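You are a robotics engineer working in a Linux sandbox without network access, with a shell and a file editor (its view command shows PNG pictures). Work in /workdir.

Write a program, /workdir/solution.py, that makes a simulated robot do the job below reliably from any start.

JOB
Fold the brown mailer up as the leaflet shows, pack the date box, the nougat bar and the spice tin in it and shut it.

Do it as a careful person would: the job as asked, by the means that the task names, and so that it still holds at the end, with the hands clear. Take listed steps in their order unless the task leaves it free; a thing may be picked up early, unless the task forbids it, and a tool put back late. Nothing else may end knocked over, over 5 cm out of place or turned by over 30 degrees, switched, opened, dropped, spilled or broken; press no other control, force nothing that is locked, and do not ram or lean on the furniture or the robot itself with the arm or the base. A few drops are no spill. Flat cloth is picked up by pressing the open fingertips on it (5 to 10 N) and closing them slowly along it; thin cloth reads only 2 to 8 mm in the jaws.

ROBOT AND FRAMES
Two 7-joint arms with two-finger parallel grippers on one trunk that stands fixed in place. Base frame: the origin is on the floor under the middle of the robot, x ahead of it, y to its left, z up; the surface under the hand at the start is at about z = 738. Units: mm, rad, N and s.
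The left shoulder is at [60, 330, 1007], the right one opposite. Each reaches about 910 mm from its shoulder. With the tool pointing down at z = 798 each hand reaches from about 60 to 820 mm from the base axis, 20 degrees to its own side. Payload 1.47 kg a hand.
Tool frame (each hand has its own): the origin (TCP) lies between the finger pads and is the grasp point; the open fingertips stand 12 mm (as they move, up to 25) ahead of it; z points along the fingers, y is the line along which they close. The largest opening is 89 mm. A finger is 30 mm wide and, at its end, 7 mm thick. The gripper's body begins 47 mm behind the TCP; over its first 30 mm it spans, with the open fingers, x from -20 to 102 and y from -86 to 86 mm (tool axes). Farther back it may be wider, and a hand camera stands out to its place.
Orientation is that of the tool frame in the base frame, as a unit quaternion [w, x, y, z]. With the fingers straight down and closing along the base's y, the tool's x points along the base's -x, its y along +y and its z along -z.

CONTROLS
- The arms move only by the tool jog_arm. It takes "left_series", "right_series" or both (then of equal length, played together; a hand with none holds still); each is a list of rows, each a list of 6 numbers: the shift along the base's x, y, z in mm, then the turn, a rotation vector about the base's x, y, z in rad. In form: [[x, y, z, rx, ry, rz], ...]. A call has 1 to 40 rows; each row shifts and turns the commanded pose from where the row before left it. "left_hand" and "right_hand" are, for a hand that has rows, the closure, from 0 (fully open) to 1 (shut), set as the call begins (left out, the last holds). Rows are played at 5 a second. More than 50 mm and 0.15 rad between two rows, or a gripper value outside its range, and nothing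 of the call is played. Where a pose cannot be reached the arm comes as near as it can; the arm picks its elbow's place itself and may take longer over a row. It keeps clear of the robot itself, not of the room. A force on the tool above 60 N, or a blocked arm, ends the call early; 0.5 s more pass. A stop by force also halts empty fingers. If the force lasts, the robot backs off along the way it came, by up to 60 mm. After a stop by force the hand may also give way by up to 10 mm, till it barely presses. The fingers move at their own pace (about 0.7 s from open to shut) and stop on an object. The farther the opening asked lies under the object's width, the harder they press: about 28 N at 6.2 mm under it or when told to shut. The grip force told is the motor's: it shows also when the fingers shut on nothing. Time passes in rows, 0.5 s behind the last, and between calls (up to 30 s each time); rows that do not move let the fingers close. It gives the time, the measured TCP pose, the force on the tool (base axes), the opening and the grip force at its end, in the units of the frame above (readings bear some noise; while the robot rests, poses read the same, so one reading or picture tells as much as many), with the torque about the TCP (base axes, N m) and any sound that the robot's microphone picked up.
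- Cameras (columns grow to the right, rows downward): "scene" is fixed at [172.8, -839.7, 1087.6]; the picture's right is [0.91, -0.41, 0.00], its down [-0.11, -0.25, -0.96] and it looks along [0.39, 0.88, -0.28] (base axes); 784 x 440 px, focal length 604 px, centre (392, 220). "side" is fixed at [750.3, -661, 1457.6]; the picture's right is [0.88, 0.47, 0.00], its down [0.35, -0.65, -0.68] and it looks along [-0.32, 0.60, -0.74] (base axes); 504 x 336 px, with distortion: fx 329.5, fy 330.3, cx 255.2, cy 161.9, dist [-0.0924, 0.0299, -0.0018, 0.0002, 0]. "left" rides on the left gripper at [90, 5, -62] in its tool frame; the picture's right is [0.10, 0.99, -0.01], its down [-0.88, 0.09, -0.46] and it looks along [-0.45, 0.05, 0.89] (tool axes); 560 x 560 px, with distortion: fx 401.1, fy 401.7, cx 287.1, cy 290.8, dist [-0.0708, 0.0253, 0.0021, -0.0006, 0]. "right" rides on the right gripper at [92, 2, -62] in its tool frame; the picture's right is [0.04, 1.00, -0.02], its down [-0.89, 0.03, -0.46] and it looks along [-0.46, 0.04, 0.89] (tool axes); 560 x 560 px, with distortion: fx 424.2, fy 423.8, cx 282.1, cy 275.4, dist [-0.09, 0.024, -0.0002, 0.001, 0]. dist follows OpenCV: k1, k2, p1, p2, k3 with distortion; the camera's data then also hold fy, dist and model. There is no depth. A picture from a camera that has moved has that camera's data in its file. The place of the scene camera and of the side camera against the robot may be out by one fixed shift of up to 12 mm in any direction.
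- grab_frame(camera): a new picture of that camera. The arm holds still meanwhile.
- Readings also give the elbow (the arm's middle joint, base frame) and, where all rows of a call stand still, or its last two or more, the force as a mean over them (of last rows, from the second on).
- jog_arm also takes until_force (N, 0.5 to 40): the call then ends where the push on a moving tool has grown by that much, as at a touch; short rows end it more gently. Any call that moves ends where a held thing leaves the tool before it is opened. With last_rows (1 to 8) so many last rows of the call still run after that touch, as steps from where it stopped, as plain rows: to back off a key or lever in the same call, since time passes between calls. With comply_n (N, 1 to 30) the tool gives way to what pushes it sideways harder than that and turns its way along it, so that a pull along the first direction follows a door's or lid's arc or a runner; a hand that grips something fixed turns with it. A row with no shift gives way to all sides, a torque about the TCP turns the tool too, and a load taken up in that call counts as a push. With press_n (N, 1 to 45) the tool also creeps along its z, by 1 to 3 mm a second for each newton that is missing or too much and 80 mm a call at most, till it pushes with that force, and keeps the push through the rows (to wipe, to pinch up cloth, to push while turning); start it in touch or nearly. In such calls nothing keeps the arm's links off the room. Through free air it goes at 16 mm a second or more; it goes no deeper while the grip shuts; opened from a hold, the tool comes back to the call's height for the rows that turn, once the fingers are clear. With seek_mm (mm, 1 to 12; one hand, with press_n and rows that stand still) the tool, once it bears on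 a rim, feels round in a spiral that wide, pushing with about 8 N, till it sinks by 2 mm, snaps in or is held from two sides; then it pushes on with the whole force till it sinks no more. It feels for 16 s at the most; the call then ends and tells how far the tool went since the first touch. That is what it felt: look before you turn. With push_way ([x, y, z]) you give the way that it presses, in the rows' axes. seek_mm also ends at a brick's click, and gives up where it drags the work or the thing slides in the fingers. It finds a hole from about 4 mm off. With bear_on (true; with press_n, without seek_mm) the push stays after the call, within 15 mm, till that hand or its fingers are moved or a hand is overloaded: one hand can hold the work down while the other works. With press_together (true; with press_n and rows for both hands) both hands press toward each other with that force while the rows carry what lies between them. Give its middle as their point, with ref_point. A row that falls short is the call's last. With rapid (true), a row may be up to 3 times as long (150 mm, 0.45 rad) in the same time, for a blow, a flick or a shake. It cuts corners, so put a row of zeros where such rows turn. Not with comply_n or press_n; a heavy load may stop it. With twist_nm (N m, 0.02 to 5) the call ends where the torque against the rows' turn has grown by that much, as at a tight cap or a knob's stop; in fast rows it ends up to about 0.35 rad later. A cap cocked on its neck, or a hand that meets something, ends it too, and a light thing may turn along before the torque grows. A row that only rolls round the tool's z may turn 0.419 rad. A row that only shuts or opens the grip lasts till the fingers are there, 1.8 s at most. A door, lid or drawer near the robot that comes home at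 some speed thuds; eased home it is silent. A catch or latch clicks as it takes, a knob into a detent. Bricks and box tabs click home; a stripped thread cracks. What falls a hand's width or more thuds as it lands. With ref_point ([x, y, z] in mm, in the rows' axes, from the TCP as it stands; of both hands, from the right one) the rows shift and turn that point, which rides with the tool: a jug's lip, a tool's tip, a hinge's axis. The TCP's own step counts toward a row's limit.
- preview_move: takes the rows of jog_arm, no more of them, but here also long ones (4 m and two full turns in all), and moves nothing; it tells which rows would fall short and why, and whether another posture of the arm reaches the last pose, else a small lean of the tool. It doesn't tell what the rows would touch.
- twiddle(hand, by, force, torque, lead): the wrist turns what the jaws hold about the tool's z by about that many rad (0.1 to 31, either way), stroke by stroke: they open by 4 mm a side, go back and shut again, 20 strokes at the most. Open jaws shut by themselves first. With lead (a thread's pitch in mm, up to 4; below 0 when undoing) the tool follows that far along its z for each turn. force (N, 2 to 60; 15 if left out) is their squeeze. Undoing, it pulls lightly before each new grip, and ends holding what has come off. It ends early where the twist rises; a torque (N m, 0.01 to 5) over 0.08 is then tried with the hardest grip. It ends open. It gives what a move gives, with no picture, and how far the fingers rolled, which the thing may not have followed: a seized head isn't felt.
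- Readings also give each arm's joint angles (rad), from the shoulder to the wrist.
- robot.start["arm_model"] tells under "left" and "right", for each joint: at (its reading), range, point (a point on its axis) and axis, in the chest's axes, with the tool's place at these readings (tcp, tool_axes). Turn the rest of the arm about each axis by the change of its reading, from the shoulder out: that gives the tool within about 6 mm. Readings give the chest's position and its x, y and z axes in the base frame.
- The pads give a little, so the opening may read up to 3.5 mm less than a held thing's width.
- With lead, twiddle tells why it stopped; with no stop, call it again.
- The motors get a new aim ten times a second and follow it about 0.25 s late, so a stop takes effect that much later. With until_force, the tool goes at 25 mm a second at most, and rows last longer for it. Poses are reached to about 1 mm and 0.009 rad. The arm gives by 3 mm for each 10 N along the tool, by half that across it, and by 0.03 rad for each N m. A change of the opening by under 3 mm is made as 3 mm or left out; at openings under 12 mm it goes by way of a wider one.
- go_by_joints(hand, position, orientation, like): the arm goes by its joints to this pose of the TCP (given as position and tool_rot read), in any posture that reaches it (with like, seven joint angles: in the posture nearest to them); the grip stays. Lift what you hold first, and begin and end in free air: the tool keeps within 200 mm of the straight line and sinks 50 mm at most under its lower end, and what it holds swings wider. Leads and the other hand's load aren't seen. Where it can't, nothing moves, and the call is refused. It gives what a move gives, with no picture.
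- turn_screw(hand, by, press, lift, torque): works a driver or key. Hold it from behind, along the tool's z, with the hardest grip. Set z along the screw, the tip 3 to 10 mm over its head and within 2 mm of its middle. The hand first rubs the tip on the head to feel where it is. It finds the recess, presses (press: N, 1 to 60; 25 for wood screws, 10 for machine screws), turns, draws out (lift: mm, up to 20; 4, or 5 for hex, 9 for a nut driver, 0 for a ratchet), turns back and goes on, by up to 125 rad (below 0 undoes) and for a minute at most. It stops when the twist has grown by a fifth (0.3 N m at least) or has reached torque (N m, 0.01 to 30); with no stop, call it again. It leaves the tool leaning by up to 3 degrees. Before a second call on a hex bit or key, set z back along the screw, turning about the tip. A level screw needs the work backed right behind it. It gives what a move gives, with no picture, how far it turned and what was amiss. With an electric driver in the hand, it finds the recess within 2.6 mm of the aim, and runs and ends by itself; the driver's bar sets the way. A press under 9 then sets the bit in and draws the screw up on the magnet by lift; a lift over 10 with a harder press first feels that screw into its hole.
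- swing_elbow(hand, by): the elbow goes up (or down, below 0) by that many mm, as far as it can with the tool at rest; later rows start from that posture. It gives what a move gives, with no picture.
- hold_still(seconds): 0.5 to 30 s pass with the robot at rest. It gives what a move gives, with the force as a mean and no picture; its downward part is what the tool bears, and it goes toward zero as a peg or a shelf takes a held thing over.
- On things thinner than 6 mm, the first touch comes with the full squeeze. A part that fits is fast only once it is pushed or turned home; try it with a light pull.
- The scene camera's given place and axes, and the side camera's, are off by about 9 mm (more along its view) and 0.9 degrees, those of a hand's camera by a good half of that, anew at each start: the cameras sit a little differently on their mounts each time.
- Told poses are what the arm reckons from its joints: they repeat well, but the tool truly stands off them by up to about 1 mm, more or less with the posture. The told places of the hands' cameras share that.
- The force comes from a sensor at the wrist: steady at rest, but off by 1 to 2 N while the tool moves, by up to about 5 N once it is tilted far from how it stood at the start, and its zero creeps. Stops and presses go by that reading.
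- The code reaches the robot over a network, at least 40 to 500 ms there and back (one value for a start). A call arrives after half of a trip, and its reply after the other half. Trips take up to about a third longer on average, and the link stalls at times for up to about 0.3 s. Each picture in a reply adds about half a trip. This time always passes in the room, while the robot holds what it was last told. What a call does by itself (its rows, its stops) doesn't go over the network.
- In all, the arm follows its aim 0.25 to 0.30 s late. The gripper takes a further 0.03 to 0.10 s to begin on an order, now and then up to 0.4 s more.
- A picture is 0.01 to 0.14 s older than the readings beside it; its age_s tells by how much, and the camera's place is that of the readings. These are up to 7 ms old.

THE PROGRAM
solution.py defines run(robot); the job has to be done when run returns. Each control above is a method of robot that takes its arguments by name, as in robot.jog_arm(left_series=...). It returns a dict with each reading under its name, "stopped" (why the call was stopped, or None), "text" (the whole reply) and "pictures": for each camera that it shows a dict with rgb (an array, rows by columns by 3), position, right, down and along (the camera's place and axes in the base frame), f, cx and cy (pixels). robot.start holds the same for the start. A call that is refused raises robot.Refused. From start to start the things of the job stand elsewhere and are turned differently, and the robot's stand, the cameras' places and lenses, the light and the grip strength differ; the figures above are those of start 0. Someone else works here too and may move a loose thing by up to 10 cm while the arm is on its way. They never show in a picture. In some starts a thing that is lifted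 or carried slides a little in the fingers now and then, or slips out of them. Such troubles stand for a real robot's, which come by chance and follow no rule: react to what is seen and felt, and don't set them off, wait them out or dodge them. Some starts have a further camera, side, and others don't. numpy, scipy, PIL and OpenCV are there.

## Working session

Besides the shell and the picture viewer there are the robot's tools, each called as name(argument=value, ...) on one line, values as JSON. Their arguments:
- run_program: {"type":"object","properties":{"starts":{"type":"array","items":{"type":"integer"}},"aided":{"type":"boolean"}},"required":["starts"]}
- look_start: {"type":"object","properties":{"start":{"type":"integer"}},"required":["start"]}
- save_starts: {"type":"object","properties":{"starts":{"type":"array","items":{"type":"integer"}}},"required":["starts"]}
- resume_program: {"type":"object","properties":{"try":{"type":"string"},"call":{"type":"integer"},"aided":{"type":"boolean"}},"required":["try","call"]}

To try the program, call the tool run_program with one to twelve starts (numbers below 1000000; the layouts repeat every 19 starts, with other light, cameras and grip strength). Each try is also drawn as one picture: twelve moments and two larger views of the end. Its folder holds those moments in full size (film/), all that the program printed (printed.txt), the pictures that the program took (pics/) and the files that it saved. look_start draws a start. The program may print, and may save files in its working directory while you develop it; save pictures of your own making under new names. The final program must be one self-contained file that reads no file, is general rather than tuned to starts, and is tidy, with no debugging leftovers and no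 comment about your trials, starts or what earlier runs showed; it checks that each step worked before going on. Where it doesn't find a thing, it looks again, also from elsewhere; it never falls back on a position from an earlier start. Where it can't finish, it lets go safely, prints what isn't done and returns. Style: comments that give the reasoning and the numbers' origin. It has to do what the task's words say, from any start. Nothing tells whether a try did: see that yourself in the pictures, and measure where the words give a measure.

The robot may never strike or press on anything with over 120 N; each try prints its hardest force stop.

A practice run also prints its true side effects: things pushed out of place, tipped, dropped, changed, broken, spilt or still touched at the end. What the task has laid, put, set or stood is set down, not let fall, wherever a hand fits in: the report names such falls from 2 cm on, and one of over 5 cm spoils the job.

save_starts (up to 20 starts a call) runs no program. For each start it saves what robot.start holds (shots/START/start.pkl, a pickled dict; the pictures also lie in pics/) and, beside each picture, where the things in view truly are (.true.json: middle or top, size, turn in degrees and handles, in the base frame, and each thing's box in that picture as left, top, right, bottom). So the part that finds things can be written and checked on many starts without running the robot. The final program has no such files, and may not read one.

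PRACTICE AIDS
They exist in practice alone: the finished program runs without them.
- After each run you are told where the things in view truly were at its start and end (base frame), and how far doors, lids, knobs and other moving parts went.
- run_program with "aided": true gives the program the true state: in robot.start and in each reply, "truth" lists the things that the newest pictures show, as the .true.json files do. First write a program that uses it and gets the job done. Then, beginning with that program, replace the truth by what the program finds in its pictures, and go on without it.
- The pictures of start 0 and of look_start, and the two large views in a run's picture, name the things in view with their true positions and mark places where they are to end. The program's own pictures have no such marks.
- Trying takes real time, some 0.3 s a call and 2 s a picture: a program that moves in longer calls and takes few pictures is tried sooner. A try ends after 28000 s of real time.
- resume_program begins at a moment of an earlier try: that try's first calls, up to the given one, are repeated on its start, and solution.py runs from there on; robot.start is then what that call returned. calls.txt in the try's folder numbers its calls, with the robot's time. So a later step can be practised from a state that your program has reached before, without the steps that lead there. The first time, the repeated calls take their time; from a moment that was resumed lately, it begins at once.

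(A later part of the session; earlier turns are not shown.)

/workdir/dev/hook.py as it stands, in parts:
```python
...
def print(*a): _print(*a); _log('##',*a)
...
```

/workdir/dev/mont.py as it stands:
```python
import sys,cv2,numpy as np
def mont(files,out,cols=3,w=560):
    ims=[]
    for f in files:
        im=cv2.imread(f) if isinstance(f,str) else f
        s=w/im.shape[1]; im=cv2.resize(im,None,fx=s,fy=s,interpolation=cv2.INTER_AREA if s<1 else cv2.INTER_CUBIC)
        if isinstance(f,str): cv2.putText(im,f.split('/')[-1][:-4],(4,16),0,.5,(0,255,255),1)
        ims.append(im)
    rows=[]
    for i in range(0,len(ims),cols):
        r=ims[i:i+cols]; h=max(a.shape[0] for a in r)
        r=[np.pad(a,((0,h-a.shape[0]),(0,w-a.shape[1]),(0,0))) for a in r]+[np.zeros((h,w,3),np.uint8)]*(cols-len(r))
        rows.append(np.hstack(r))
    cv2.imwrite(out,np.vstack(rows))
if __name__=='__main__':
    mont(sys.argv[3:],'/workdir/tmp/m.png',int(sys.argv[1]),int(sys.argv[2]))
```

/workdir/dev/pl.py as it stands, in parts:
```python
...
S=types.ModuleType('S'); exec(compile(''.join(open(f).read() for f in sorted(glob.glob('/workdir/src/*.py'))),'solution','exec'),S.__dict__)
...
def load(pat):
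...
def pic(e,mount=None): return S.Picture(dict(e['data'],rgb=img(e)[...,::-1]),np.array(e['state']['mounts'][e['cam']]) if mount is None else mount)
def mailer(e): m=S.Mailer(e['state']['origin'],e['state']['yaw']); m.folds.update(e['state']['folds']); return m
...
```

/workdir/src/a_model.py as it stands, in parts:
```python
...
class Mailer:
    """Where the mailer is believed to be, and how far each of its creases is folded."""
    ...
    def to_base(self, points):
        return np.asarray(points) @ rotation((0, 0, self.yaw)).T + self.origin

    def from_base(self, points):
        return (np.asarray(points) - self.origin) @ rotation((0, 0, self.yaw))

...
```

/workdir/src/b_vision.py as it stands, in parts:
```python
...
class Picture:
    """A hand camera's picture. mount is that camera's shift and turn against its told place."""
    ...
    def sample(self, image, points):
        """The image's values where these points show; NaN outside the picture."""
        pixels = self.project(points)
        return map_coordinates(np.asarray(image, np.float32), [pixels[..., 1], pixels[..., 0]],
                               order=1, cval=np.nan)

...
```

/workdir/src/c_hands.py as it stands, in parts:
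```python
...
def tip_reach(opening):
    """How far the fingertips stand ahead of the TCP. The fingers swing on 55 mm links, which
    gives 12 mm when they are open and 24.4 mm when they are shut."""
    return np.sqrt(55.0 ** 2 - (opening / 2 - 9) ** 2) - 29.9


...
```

View /workdir/runs/038_start18/film.png

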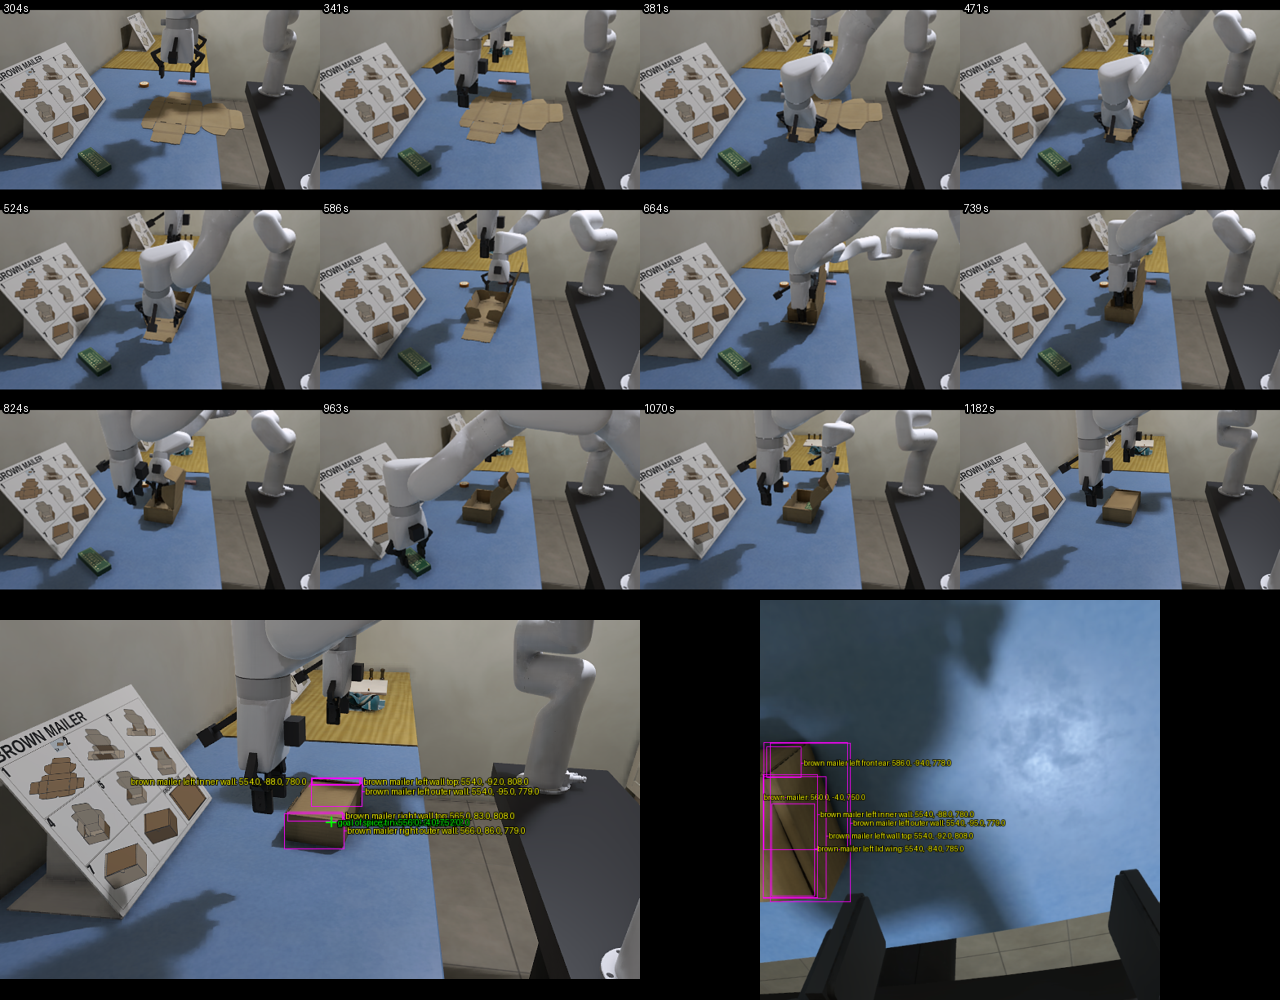

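```bash
cd /workdir; sed -n '/^ 33[4-9]\|^ 3[45][0-9]\|^@3[3-6]/p' runs/038*/log.txt | sed 's/R\[-4[0-9.]* -5.*//' | cut -c1-160; cp -r src tmp/src_038
```

```text
@331 look [550.7 -3.4 748.5 84.7] err[-1.0 -0.5 -0.3] sh[0.81 0.80 0.81 0.80] L=-2(-1) T=3 LI=90(95) RT=90(85) RI=90(94)
 334 bend_tuck:1313 t772 L[42.1 52.5 156.1]F[2 -1 2]w2.8/25 
 335 bend_tuck:1314/wait t780 
 336 bend_tuck:1315 t783 L[42.7 28.9 176.4]F[3 1 -0]w3.2/25 
 337 bend_tuck:1316/grip t785 L[41.1 29.1 176.6]F[0 1 -1]w20.0/0 
 338 bend_tuck:1317 t786 L[125.9 -10.6 187.2]F[0 0 -1]w20.0/0 
 339 bend_wing:1336 t794 L[112.1 85.6 119.6]F[-0 1 -1]w0.0/23 
 340 bend_wing:1338 t798 L[62.8 27.8 119.9]F[3 -0 -0]w0.0/23 
 341 bend_wing:1340 t800 L[111.9 22.3 119.0]F[0 0 -1]w0.0/23 
 342 bend_wing:1341 t802 L[112.4 49.2 119.5]F[0 0 -1]w56.0/0.1 
 343 bend_wing:1342 t804 L[52.4 58.3 120.0]F[2 0 -1]w56.0/0.4 
 344 bend_wing:1344 t805 L[52.6 48.0 120.1]F[1 0 0]w36.4/0.6 
 345 bend_wing:1345 t806 L[51.8 50.1 119.8]F[-0 -0 -1]w19.2/1.2 
 346 bend_wing:1346/wait t815 
 347 bend_wing:1347 t816 L[52.5 49.5 120.2]F[1 -0 0]w36.0/0 
 348 bend_wing:1348 t818 L[92.5 44.9 119.5]F[0 1 -0]w36.0/0.1 
 349 bend_wing:1349 t820 L[162.5 45.6 119.6]F[-0 0 -1]w36.0/0 
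 350 fold_lid_flaps:1377 t824 L[230.3 -29.8 160.0]F[-1 0 1]w36.0/0.1 
 351 fold_lid_flaps:1378/look t828 L[149.8 -0.1 257.2]F[-0 -0 0]w88.4/0.1 
@352 look [552.1 -4.1 748.5 85.0] err[-0.9 -0.7 -0.5] sh[0.88 0.88 0.88 0.88] L=-2(-1) T=72 LW=150 LI=90(95) RT=90(85) RI=90(94)
 353 release_front:1294 t831 
 354 release_front:1295/lift t832 
 355 release_front:1296 t834 R[-200.6 -55.9 129.2]F[-0 -1 -1]w30.0/0.1 
 356 release_front:1297/rest t838 L[229.9 -30.6 161.6]F[-0 0 0]w88.4/0.1 R[-230.0 -29.5 149.6]F[-0 -1 -1]w30.0/0 
 357 fold_lid_flaps:1369/look t842 R[-149.8 0.4 256.5]F[-1 -1 -1]w88.4/0.1 
@358 look [551.9 -3.7 748.5 85.3] err[-0.8 -0.3 0.0] sh[0.94 0.94 0.94 0.94] L=-2(-1) T=74(73) LW=150(89) LT=90(84) LI=90(95) RT=90(85)
 359 hold_front:1287 t847 L[45.7 -57.2 32.6]F[-0 0 1]w30.4/0 
@363 look [556.5 -5.7 748.5 85.2] err[-0.1 -0.4 -0.2] sh[0.87 0.87 0.87 0.87] L=-2(-1) T=74 LW=150(89) LT=90(84) LI=90(95) RI=90(94)
```

```bash
cd /workdir && cat src/b_vision.py dev/pl.py && python dev/pl.py 038 4 390 331 352 358 384 442 454 505 512 526 533 536 553
```

```text
# ---------------------------------------------------------------------------------------------
# Seeing

# Length and width of each of the goods as it lies flat; they differ by some percent.
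GOODS = {"date box": (115, 46), "nougat bar": (95, 32), "spice tin": (52, 52)}
GOODS_HEIGHT = 18.0
# How much of a good must show its colour: green, pink, and the orange rim of the tin's pale lid.
COLOUR_SHARE = {"date box": 0.1, "nougat bar": 0.3, "spice tin": 0.03}

Good = namedtuple("Good", "centre yaw length width")


class Picture:
    """A hand camera's picture. mount is that camera's shift and turn against its told place."""

    def __init__(self, data, mount):
        self.position = np.array(data["position"], float)
        self.axes = np.array([data["right"], data["down"], data["along"]], float)
        self.focal = np.array([data["f"], data.get("fy", data["f"])], float)
        self.centre = np.array([data["cx"], data["cy"]], float) - 0.5
        self.dist = np.array(data.get("dist", np.zeros(5)), float)
        self.mount = mount
        # Ratios of the colour channels hardly change in shadow. The warmth of the blue table
        # is about -0.4, that of brown card +0.4.
        smooth = cv2.GaussianBlur(np.asarray(data["rgb"], np.float32), (0, 0), 0.7)
        red, green, blue = np.log(smooth + 6).transpose(2, 0, 1)
        self.warmth = red - blue
        self.coloured = {"date box": np.minimum(green - red, green - blue) > 0.12,
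                         "nougat bar": (red - green > 0.1) & (blue - green > -0.09),
                         "spice tin": (red - green > 0.25) & (red - blue > 0.45)}
        # Shadow and gloss make the table's colour paler but keep its hue. What has another hue,
        # or is both pale and bright, as a glossy carton is, lies on the table or beyond it.
        tint = (red - green) + 1j * (blue - green)
        bluest = self.warmth <= np.percentile(self.warmth, 20)
        tint /= np.median(tint.real[bluest]) + 1j * np.median(tint.imag[bluest]) + 1e-6
        bright = green > np.median(green[bluest]) + 0.35
        self.foreign = (tint.real < np.where(bright, 0.3, 0.1)) | (np.abs(tint.imag) > 0.45)

    @property
    def eye(self):
        return self.position + self.mount[:3] @ self.axes

    def project(self, points):
        local = (points - self.eye) @ (rotation(self.mount[3:]) @ self.axes).T
        depth = np.maximum(local[..., 2], 1.0)
        x, y = local[..., 0] / depth, local[..., 1] / depth
        k1, k2, p1, p2, k3 = self.dist
        r = x * x + y * y
        gain = 1 + r * (k1 + r * (k2 + r * k3))
        gain = np.where(r < 1.5, gain, 10.0)   # the lens model holds only within the view
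        bent = np.stack([x * gain + 2 * p1 * x * y + p2 * (r + 2 * x * x),
                         y * gain + p1 * (r + 2 * y * y) + 2 * p2 * x * y], -1)
        return bent * self.focal + self.centre

    def sample(self, image, points):
        """The image's values where these points show; NaN outside the picture."""
        pixels = self.project(points)
        return map_coordinates(np.asarray(image, np.float32), [pixels[..., 1], pixels[..., 0]],
                               order=1, cval=np.nan)

    def onto(self, pixels, z):
        """Where the rays of these pixels meet the level z."""
        bent = (np.reshape(pixels, (-1, 1, 2)) - self.centre) / self.focal
        straight = cv2.undistortPoints(bent, np.eye(3), self.dist)[:, 0]
        rays = np.c_[straight, np.ones(len(straight))] @ rotation(self.mount[3:]) @ self.axes
        eye = self.eye
        return eye[:2] + rays[:, :2] * (z - eye[2]) / np.minimum(rays[:, 2:], -0.05)


def contrast(picture, points, outward):
    """For each edge point, how much it has card inside and table outside, from -1 to 1."""
    inside, outside = (np.clip(picture.sample(picture.warmth, points + way * outward), -0.2, 0.3)
                       for way in (-1, 1))
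    return np.nan_to_num(inside - outside) / 0.5


def search_mailer(mailer, pictures, reach, swing):
    """Try places within reach (x, y) and turns within swing, coarse to fine; keep the best."""
    for step, turn_step in ((20, 10), (6, 3)):
        shifts = np.array([(x, y, 0) for x in np.arange(-reach[0], reach[0] + 1, step)
                           for y in np.arange(-reach[1], reach[1] + 1, step)])
        turns = np.arange(-swing, swing + 1, turn_step)
        scores = np.zeros((len(turns), len(shifts)))
        for picture in pictures:
            edge = mailer.silhouette(picture.eye)
            some = slice(None, None, max(1, len(edge.points) // 70))
            for row, turn in zip(scores, rotation(np.outer(turns, (0, 0, 1)))):
                points = (edge.points[some] - mailer.origin) @ turn.T + mailer.origin
                row += contrast(picture, points + shifts[:, None],
                                0.8 * step * edge.outward[some] @ turn.T).sum(1)
        best_turn, best_shift = np.unravel_index(scores.argmax(), scores.shape)
        mailer.origin += shifts[best_shift]
        mailer.yaw = nearest(mailer.yaw + turns[best_turn], 90)
        reach, swing = (24, 24), 12


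def find_edges(picture, edge, reach):
    """How far outward (mm) of each silhouette point the card ends; NaN where no end shows."""
    offsets = np.arange(-reach - 4, reach + 4.1, 0.5)
    profile = picture.sample(picture.warmth,
                             edge.points[:, None] + offsets[:, None] * edge.outward[:, None])
    seen = ~np.isnan(profile).any(1)
    profile = np.clip(np.nan_to_num(profile), -0.6, 0.5)
    level = uniform_filter1d(profile, 5, axis=1)
    at = (level[:, 5:-11] - level[:, 11:-5]).argmax(1) + 8
    rows = np.arange(len(at))
    card, ground = level[rows, at - 6], level[rows, at + 6]
    # The share of card colour in a window across the edge gives its place within the window.
    window = profile[rows[:, None], at[:, None] + np.arange(-4, 5)]
    share = (window - ground[:, None]) / np.maximum(card - ground, 0.01)[:, None]
    found = offsets[at] + 0.5 * (np.clip(share, 0, 1).sum(1) - 4.5)
    return np.where(seen & (card > 0.15) & (ground < 0.05) & (card - ground > 0.3), found, np.nan)


def fit_mailer(mailer, pictures, creases=(), mounts=(), tolerance=1.5):
    """Fit the mailer's place to the card's edges, and with it the named creases or the cameras'
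    mounts. Gives the share of the silhouette that was found within tolerance."""
    def apply(values):
        mailer.origin[:2], mailer.yaw = values[:2], values[2]
        rest = list(values[3:])
        for name in creases:
            mailer.folds[name] = rest.pop(0)
        for mount, part in zip(mounts, np.reshape(rest, (-1, 6))):
            mount[:] = part

    def misfit(values):
        apply(values)
        turns, shifts = mailer.frames()
        errors = []
        for picture, panel, flat, target, normal in matches:
            points = np.einsum("nij,nj->ni", turns[panel], flat) + shifts[panel]
            errors.append(np.sum((picture.project(points) - target) * normal, axis=1))
        return np.concatenate(errors + [(values - prior) / spread])

    # A weak pull toward the present values steadies whatever the pictures don't show.
    prior = np.concatenate([mailer.origin[:2], [mailer.yaw],
                            [mailer.folds[name] for name in creases], *mounts])
    spread = np.array([100.0] * 3 + [30.0] * len(creases)
                      + [10, 10, 10, 1, 1, 1] * len(mounts))
    values = prior
    for reach in (14, 7, 3):
        matches, in_view = [], 0
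        for picture in pictures:
            edge = mailer.silhouette(picture.eye)
            in_view += np.isfinite(picture.sample(picture.warmth, edge.points)).sum()
            offset = find_edges(picture, edge, reach)
            ok = np.isfinite(offset)
            found = edge.points[ok] + offset[ok, None] * edge.outward[ok]
            target = picture.project(found)
            normal = picture.project(found + edge.outward[ok]) - target
            normal /= np.sum(normal ** 2, axis=1, keepdims=True)   # errors come out in mm
            matches.append((picture, edge.panel[ok], edge.flat[ok], target, normal))
        values = least_squares(misfit, values, loss="cauchy", f_scale=reach / 4, x_scale="jac",
                               max_nfev=20).x
        errors = misfit(values)[:-len(prior)]
    return np.sum(np.abs(errors) < tolerance) / max(in_view, 40)


def scan_crease(mailer, pictures, name, angles):
    """The one of these angles at which most of the panel's edges show, and by how many edge
    points it beats the typical angle."""
    before = mailer.folds[name]
    scores = np.zeros(len(angles))
    for k, angle in enumerate(angles):
        mailer.folds[name] = angle
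        for picture in pictures:
            edge = mailer.silhouette(picture.eye)
            scores[k] += contrast(picture, edge.points, 3 * edge.outward).sum()
    mailer.folds[name] = before
    return float(angles[scores.argmax()]), scores.max() - np.median(scores)


def patches(picture, name):
    """Outlines of whatever stands out from the table and has some of that good's colour. A good
    that touches something else in the picture is told from it by its colour alone."""
    coloured = picture.coloured[name]
    for mask in (picture.foreign, coloured):
        mask = cv2.medianBlur(mask.astype(np.uint8), 3)
        mask = cv2.morphologyEx(mask, cv2.MORPH_CLOSE, np.ones((3, 3), np.uint8))
        for contour in cv2.findContours(mask, cv2.RETR_LIST, cv2.CHAIN_APPROX_SIMPLE)[0]:
            hull = cv2.convexHull(contour)
            if cv2.contourArea(contour) > 300 and 1 < hull.min() and hull.max() < len(mask) - 2:
                if coloured[cv2.fillConvexPoly(0 * mask, hull, 1) > 0].mean() > COLOUR_SHARE[name]:
                    yield hull


def find_good(name, pictures, floor):
    """The patch that has that good's size best, if it lies on the table at the level floor."""
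    best, best_error = None, 1.0
    for picture in pictures:
        for hull in patches(picture, name):
            # The patch shows the top and some sides. What it covers both at the level of the
            # top and at that of the foot is the footprint.
            foot, top = (picture.onto(hull, z).astype(np.float32)
                         for z in (floor + 1, floor + GOODS_HEIGHT))
            area, footprint = cv2.intersectConvexConvex(foot, top)
            if area < 500:
                continue
            centre, (length, width), yaw = cv2.minAreaRect(footprint)
            if length < width:
                length, width, yaw = width, length, yaw + 90
            slant = np.linalg.norm(centre - picture.eye[:2]) / (picture.eye[2] - floor)
            error = (abs(length / GOODS[name][0] - 1) / 0.35 + abs(width / GOODS[name][1] - 1) / 0.6
                     + 0.2 * slant)
            round_it = np.c_[centre + (length / 2 + 12) * np.c_[cos_sin(np.arange(0, 360, 10))],
                             np.full(36, floor)]
            on_table = np.mean(picture.sample(picture.foreign, round_it) < 0.5) > 0.3
            if error < best_error and on_table:
                best, best_error = Good(np.array(centre), yaw, length, width), error
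    return best

"""load pictures of a run"""
import pickle,glob,cv2,numpy as np,sys,types
S=types.ModuleType('S'); exec(compile(''.join(open(f).read() for f in sorted(glob.glob('/workdir/src/*.py'))),'solution','exec'),S.__dict__)
from mont import mont
def load(pat):
    out=[]
    for d in sorted(glob.glob('/workdir/runs/'+pat)):
        try: L=pickle.load(open(d+'/pics.pkl','rb'))
        except Exception: continue
        fs=sorted(glob.glob(d+'/pics/*.png'),key=lambda f:int(f.split('/')[-1].split('_')[0]))[-len(L):]
        for e,f in zip(L,fs):
            assert f.endswith(e['cam']+'.png'),(f,e['cam']); e['file']=f; e['run']=d.split('/')[-1]; e['T']={t['name']:t for t in e['truth'] or []}; out.append(e)
    return out
def img(e): return cv2.imread(e['file'])
def pic(e,mount=None): return S.Picture(dict(e['data'],rgb=img(e)[...,::-1]),np.array(e['state']['mounts'][e['cam']]) if mount is None else mount)
def mailer(e): m=S.Mailer(e['state']['origin'],e['state']['yaw']); m.folds.update(e['state']['folds']); return m
def tag(e,im=None):
    im=img(e) if im is None else im; cv2.putText(im,'%s #%d %s'%(e['run'],e['n'],e['who'].split(':')[0]),(4,22),0,.7,(0,255,255),2); return im
if __name__=='__main__':
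    L=load(sys.argv[1]); ns=sys.argv[4:]
    mont([tag(e) for e in L if not ns or str(e['n']) in ns or any(not n.isdigit() and n in e['who'] for n in ns)],'/workdir/tmp/m.png',int(sys.argv[2]),int(sys.argv[3]))Traceback (most recent call last):
  File "/workdir/dev/pl.py", line 21, in <module>
    mont([tag(e) for e in L if not ns or str(e['n']) in ns or any(not n.isdigit() and n in e['who'] for n in ns)],'/workdir/tmp/m.png',int(sys.argv[2]),int(sys.argv[3]))
    ~~~~^^^^^^^^^^^^^^^^^^^^^^^^^^^^^^^^^^^^^^^^^^^^^^^^^^^^^^^^^^^^^^^^^^^^^^^^^^^^^^^^^^^^^^^^^^^^^^^^^^^^^^^^^^^^^^^^^^^^^^^^^^^^^^^^^^^^^^^^^^^^^^^^^^^^^^^^^^^^^^^^^
  File "/workdir/dev/mont.py", line 14, in mont
    cv2.imwrite(out,np.vstack(rows))
                    ~~~~~~~~~^^^^^^
    return _nx.concatenate(arrs, 0, dtype=dtype, casting=casting)
           ~~~~~~~~~~~~~~~^^^^^^^^^^^^^^^^^^^^^^^^^^^^^^^^^^^^^^^
ValueError: need at least one array to concatenate
```

View /workdir/tmp/m.png

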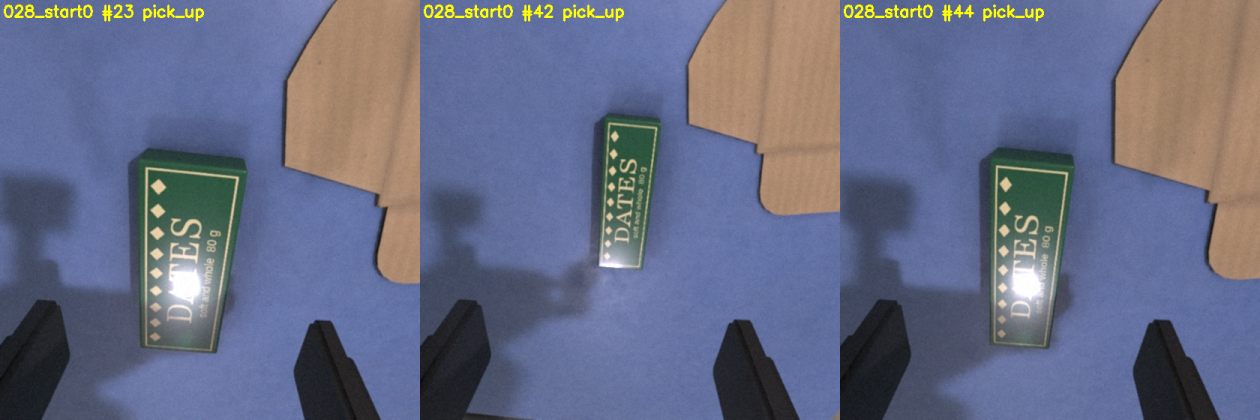

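```bash
cd /workdir && sed -i "s#glob.glob('/workdir/runs/'+pat)#glob.glob('/workdir/runs/'+pat+('' if '_' in pat else '*'))#" dev/pl.py && python dev/pl.py 038 4 390 331 352 358 384 442 454 505 512 526 533 536 553
```

```text
(no output)
```

View /workdir/tmp/m.png

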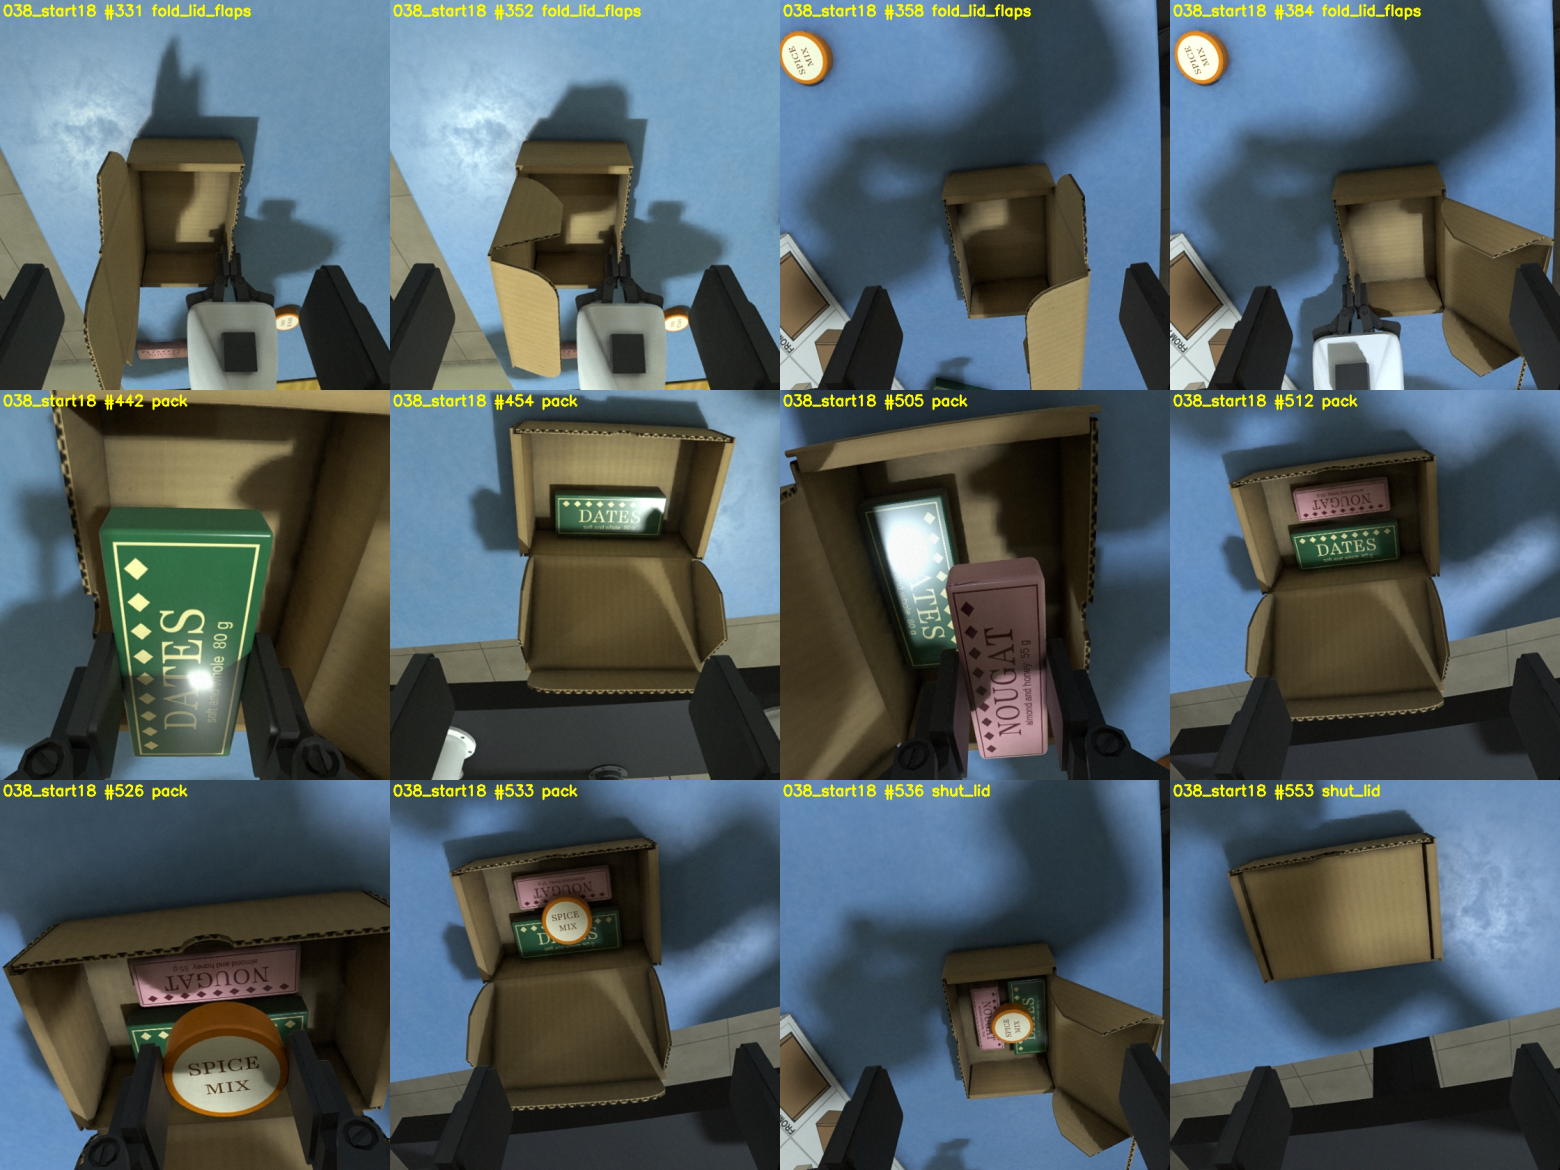

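```bash
cd /workdir && cat > tmp/c1.py <<'E'
import sys; sys.path.insert(0,'/workdir/dev')
from pl import *
import json,pickle
for s in range(19):
    st=pickle.load(open(f'/workdir/shots/{s}/start.pkl','rb')); out=[]
    for cam in ('left','right'):
        d=st['pictures'][cam]; P=S.Picture(d,np.zeros(6))
        sm=cv2.GaussianBlur(np.asarray(d['rgb'],np.float32),(0,0),.7); r,g,b=np.log(sm+6).transpose(2,0,1)
        T=json.load(open(glob.glob(f'/workdir/shots/{s}/pics/*{cam}.true.json')[0])); T=T if isinstance(T,list) else T.get('things',T)
        T={t['name']:t for t in T}
        if 'brown mailer' in T:
            t=T['brown mailer']; m=S.Mailer(t['centre'],t['yaw']); G=m.to_base([(x,y,1.5) for x in range(-70,71,4) for y in range(-50,51,4)])
            w=P.sample(P.warmth,G); ok=w>0.15
            if ok.sum()>50: out.append('card w%.2f-%.2f rg%.2f-%.2f bg%.2f..%.2f'%(*np.percentile(w[ok],[5,95]),*np.percentile(P.sample(r-g,G)[ok],[5,95]),*np.percentile(P.sample(b-g,G)[ok],[5,95])))
        if 'spice tin' in T:
            t=T['spice tin']; G=np.array(t['centre'])+[(x,y,9) for x in range(-30,31) for y in range(-30,31)]
            w=P.sample(P.warmth,G); rg=P.sample(r-g,G)
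            if np.isfinite(w).all(): out.append('TIN w%.2f rg%.2f'%(np.sort(w)[-300],np.sort(rg)[-300]))
    print(s,' | '.join(out))
E
python tmp/c1.py
```

```text
0 card w0.39-0.45 rg0.19-0.22 bg-0.24..-0.19 | card w0.36-0.40 rg0.13-0.15 bg-0.25..-0.22 | TIN w1.11 rg0.39
1 card w0.40-0.56 rg0.18-0.24 bg-0.32..-0.22 | card w0.44-0.57 rg0.20-0.26 bg-0.31..-0.23 | TIN w0.61 rg0.30
2 card w0.30-0.33 rg0.06-0.08 bg-0.26..-0.24 | card w0.34-0.37 rg0.10-0.11 bg-0.26..-0.24 | TIN w0.99 rg0.40
3 card w0.34-0.38 rg0.05-0.07 bg-0.32..-0.29 | card w0.35-0.39 rg0.05-0.07 bg-0.32..-0.29 | TIN w1.02 rg0.44
4 card w0.40-0.44 rg0.13-0.15 bg-0.30..-0.26 | card w0.28-0.31 rg-0.01-0.01 bg-0.30..-0.28 | TIN w0.97 rg0.32
5 card w0.40-0.56 rg0.11-0.17 bg-0.40..-0.29 | card w0.40-0.56 rg0.12-0.17 bg-0.40..-0.28 | TIN w1.05 rg0.36
6 card w0.37-0.49 rg0.09-0.14 bg-0.35..-0.28 | card w0.44-0.54 rg0.20-0.23 bg-0.32..-0.24 | TIN w0.88 rg0.44
7 card w0.29-0.32 rg0.10-0.12 bg-0.21..-0.18 | card w0.34-0.37 rg0.19-0.20 bg-0.17..-0.15 | TIN w0.97 rg0.53
8 card w0.39-0.54 rg0.18-0.25 bg-0.29..-0.21 | card w0.44-0.58 rg0.14-0.19 bg-0.39..-0.30 | TIN w1.50 rg0.52
9 card w0.37-0.41 rg0.11-0.14 bg-0.29..-0.25
10 card w0.42-0.45 rg0.15-0.17 bg-0.29..-0.26 | TIN w1.73 rg0.51
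11 card w0.47-0.50 rg0.15-0.16 bg-0.35..-0.32
12 card w0.39-0.54 rg0.12-0.19 bg-0.35..-0.26 | card w0.51-0.66 rg0.21-0.29 bg-0.38..-0.29 | TIN w1.22 rg0.48
13 card w0.32-0.35 rg0.13-0.15 bg-0.21..-0.18
14 card w0.32-0.36 rg0.15-0.17 bg-0.20..-0.16 | card w0.20-0.24 rg0.00-0.02 bg-0.23..-0.20
15 card w0.52-0.57 rg0.15-0.16 bg-0.41..-0.37 | card w0.55-0.61 rg0.13-0.15 bg-0.47..-0.42 | TIN w0.89 rg0.32
16 card w0.27-0.31 rg0.08-0.10 bg-0.22..-0.18 | TIN w1.13 rg0.41
17 card w0.29-0.42 rg0.11-0.16 bg-0.27..-0.18 | card w0.38-0.52 rg0.10-0.16 bg-0.37..-0.27 | TIN w0.99 rg0.41
18 card w0.43-0.46 rg0.08-0.10 bg-0.37..-0.34 | card w0.34-0.51 rg0.07-0.12 bg-0.38..-0.27 | TIN w0.57 rg0.22
```

```bash
cd /workdir && cat > tmp/c2.py <<'E'
import sys; sys.path.insert(0,'/workdir/dev')
from pl import *
import json,pickle
rows=[]
for s in range(19):
    st=pickle.load(open(f'/workdir/shots/{s}/start.pkl','rb'))
    for cam in ('left','right'):
        P=S.Picture(st['pictures'][cam],np.zeros(6)); w=P.warmth
        lo=np.median(w[w<=np.percentile(w,20)]); tab=w[(~P.foreign)&(w<lo+0.4)]; card=w[w>lo+0.65]
        rows.append((s,lo,*np.percentile(tab,[50,90]),np.median(card) if len(card)>8000 else np.nan))
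R=np.array(rows); print(np.round(np.nanpercentile(R[:,1:],[0,10,50,90,100],axis=0),2)); ok=np.isfinite(R[:,4]); print(np.corrcoef(R[ok,1],R[ok,4])[0,1])
for e in load('038'):
    if e['n'] in(454,512,533):
        P=pic(e); m=mailer(e); G=np.array([(x,y,21) for x in range(-80,81,2) for y in range(-54,55,2)]); B=m.to_base(G); w=P.sample(P.warmth,B)
        for n in S.GOODS:
            c=P.sample(P.coloured[n],B)>.5
            if c.sum()>3: print(e['n'],n,c.sum()*4,np.round(np.percentile(w[c]-np.median(w),[10,50,90]),2),np.percentile(G[c,:2],[2,98],axis=0).mean(0), np.round(m.from_base(e['T'][n]['centre']),1) if n in e['T'] else '')
    if e['n'] in(442,505):
        n='date box' if e['n']==442 else 'nougat bar'; P=pic(e); h=e['cam']; r=e['reading']; w,x,y,z=r[h+'_tool_rot']; A=S.Rotation.from_quat([x,y,z,w]).as_matrix(); g=e['state']['goods'][n]
        L=np.array([(x,y,S.tip_reach(g[3])+8) for x in range(20,90) for y in(-8,0,8)]); c=P.sample(P.coloured[n],r[h+'_position']+L@A.T)>.5
        print(n,L[c,0].max()-g[2]/2)
E
python tmp/c2.py
```

```text
[[-0.59 -0.57 -0.42  0.22]
 [-0.53 -0.49 -0.37  0.31]
 [-0.43 -0.4  -0.24  0.41]
 [-0.28 -0.27 -0.15  0.5 ]
 [-0.25 -0.23 -0.06  0.65]]
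0.5980181143454382
date box -1.2648696899414062
454 date box 3760 [-0.58 -0.44 -0.14] [ 2. 29.] [ 1.6 30.4 12.5]
454 spice tin 132 [0.35 0.43 0.49] [ 0.   10.48] [-242.2 -172.4    8.5]
nougat bar -3.206829071044922
512 date box 4908 [-0.61 -0.38 -0.08] [ 1. 31.] [ 1.6 32.4 12.5]
512 nougat bar 2664 [-0.13 -0.03  0.04] [  2. -19.] [ -1.8 -19.2  11.5]
512 spice tin 964 [0.12 0.39 0.51] [-0.2  2. ] [-239.9 -175.8    8.5]
533 date box 3160 [-0.66 -0.34 -0.06] [ 2.22 31.  ] [ 2.5 32.3 12.5]
533 nougat bar 1868 [-0.17 -0.05  0.02] [  1. -19.] [ -1.2 -19.2  11.5]
533 spice tin 2484 [0.08 0.37 1.38] [-9.4  1. ] [-1.5  8.9 29.5]
```

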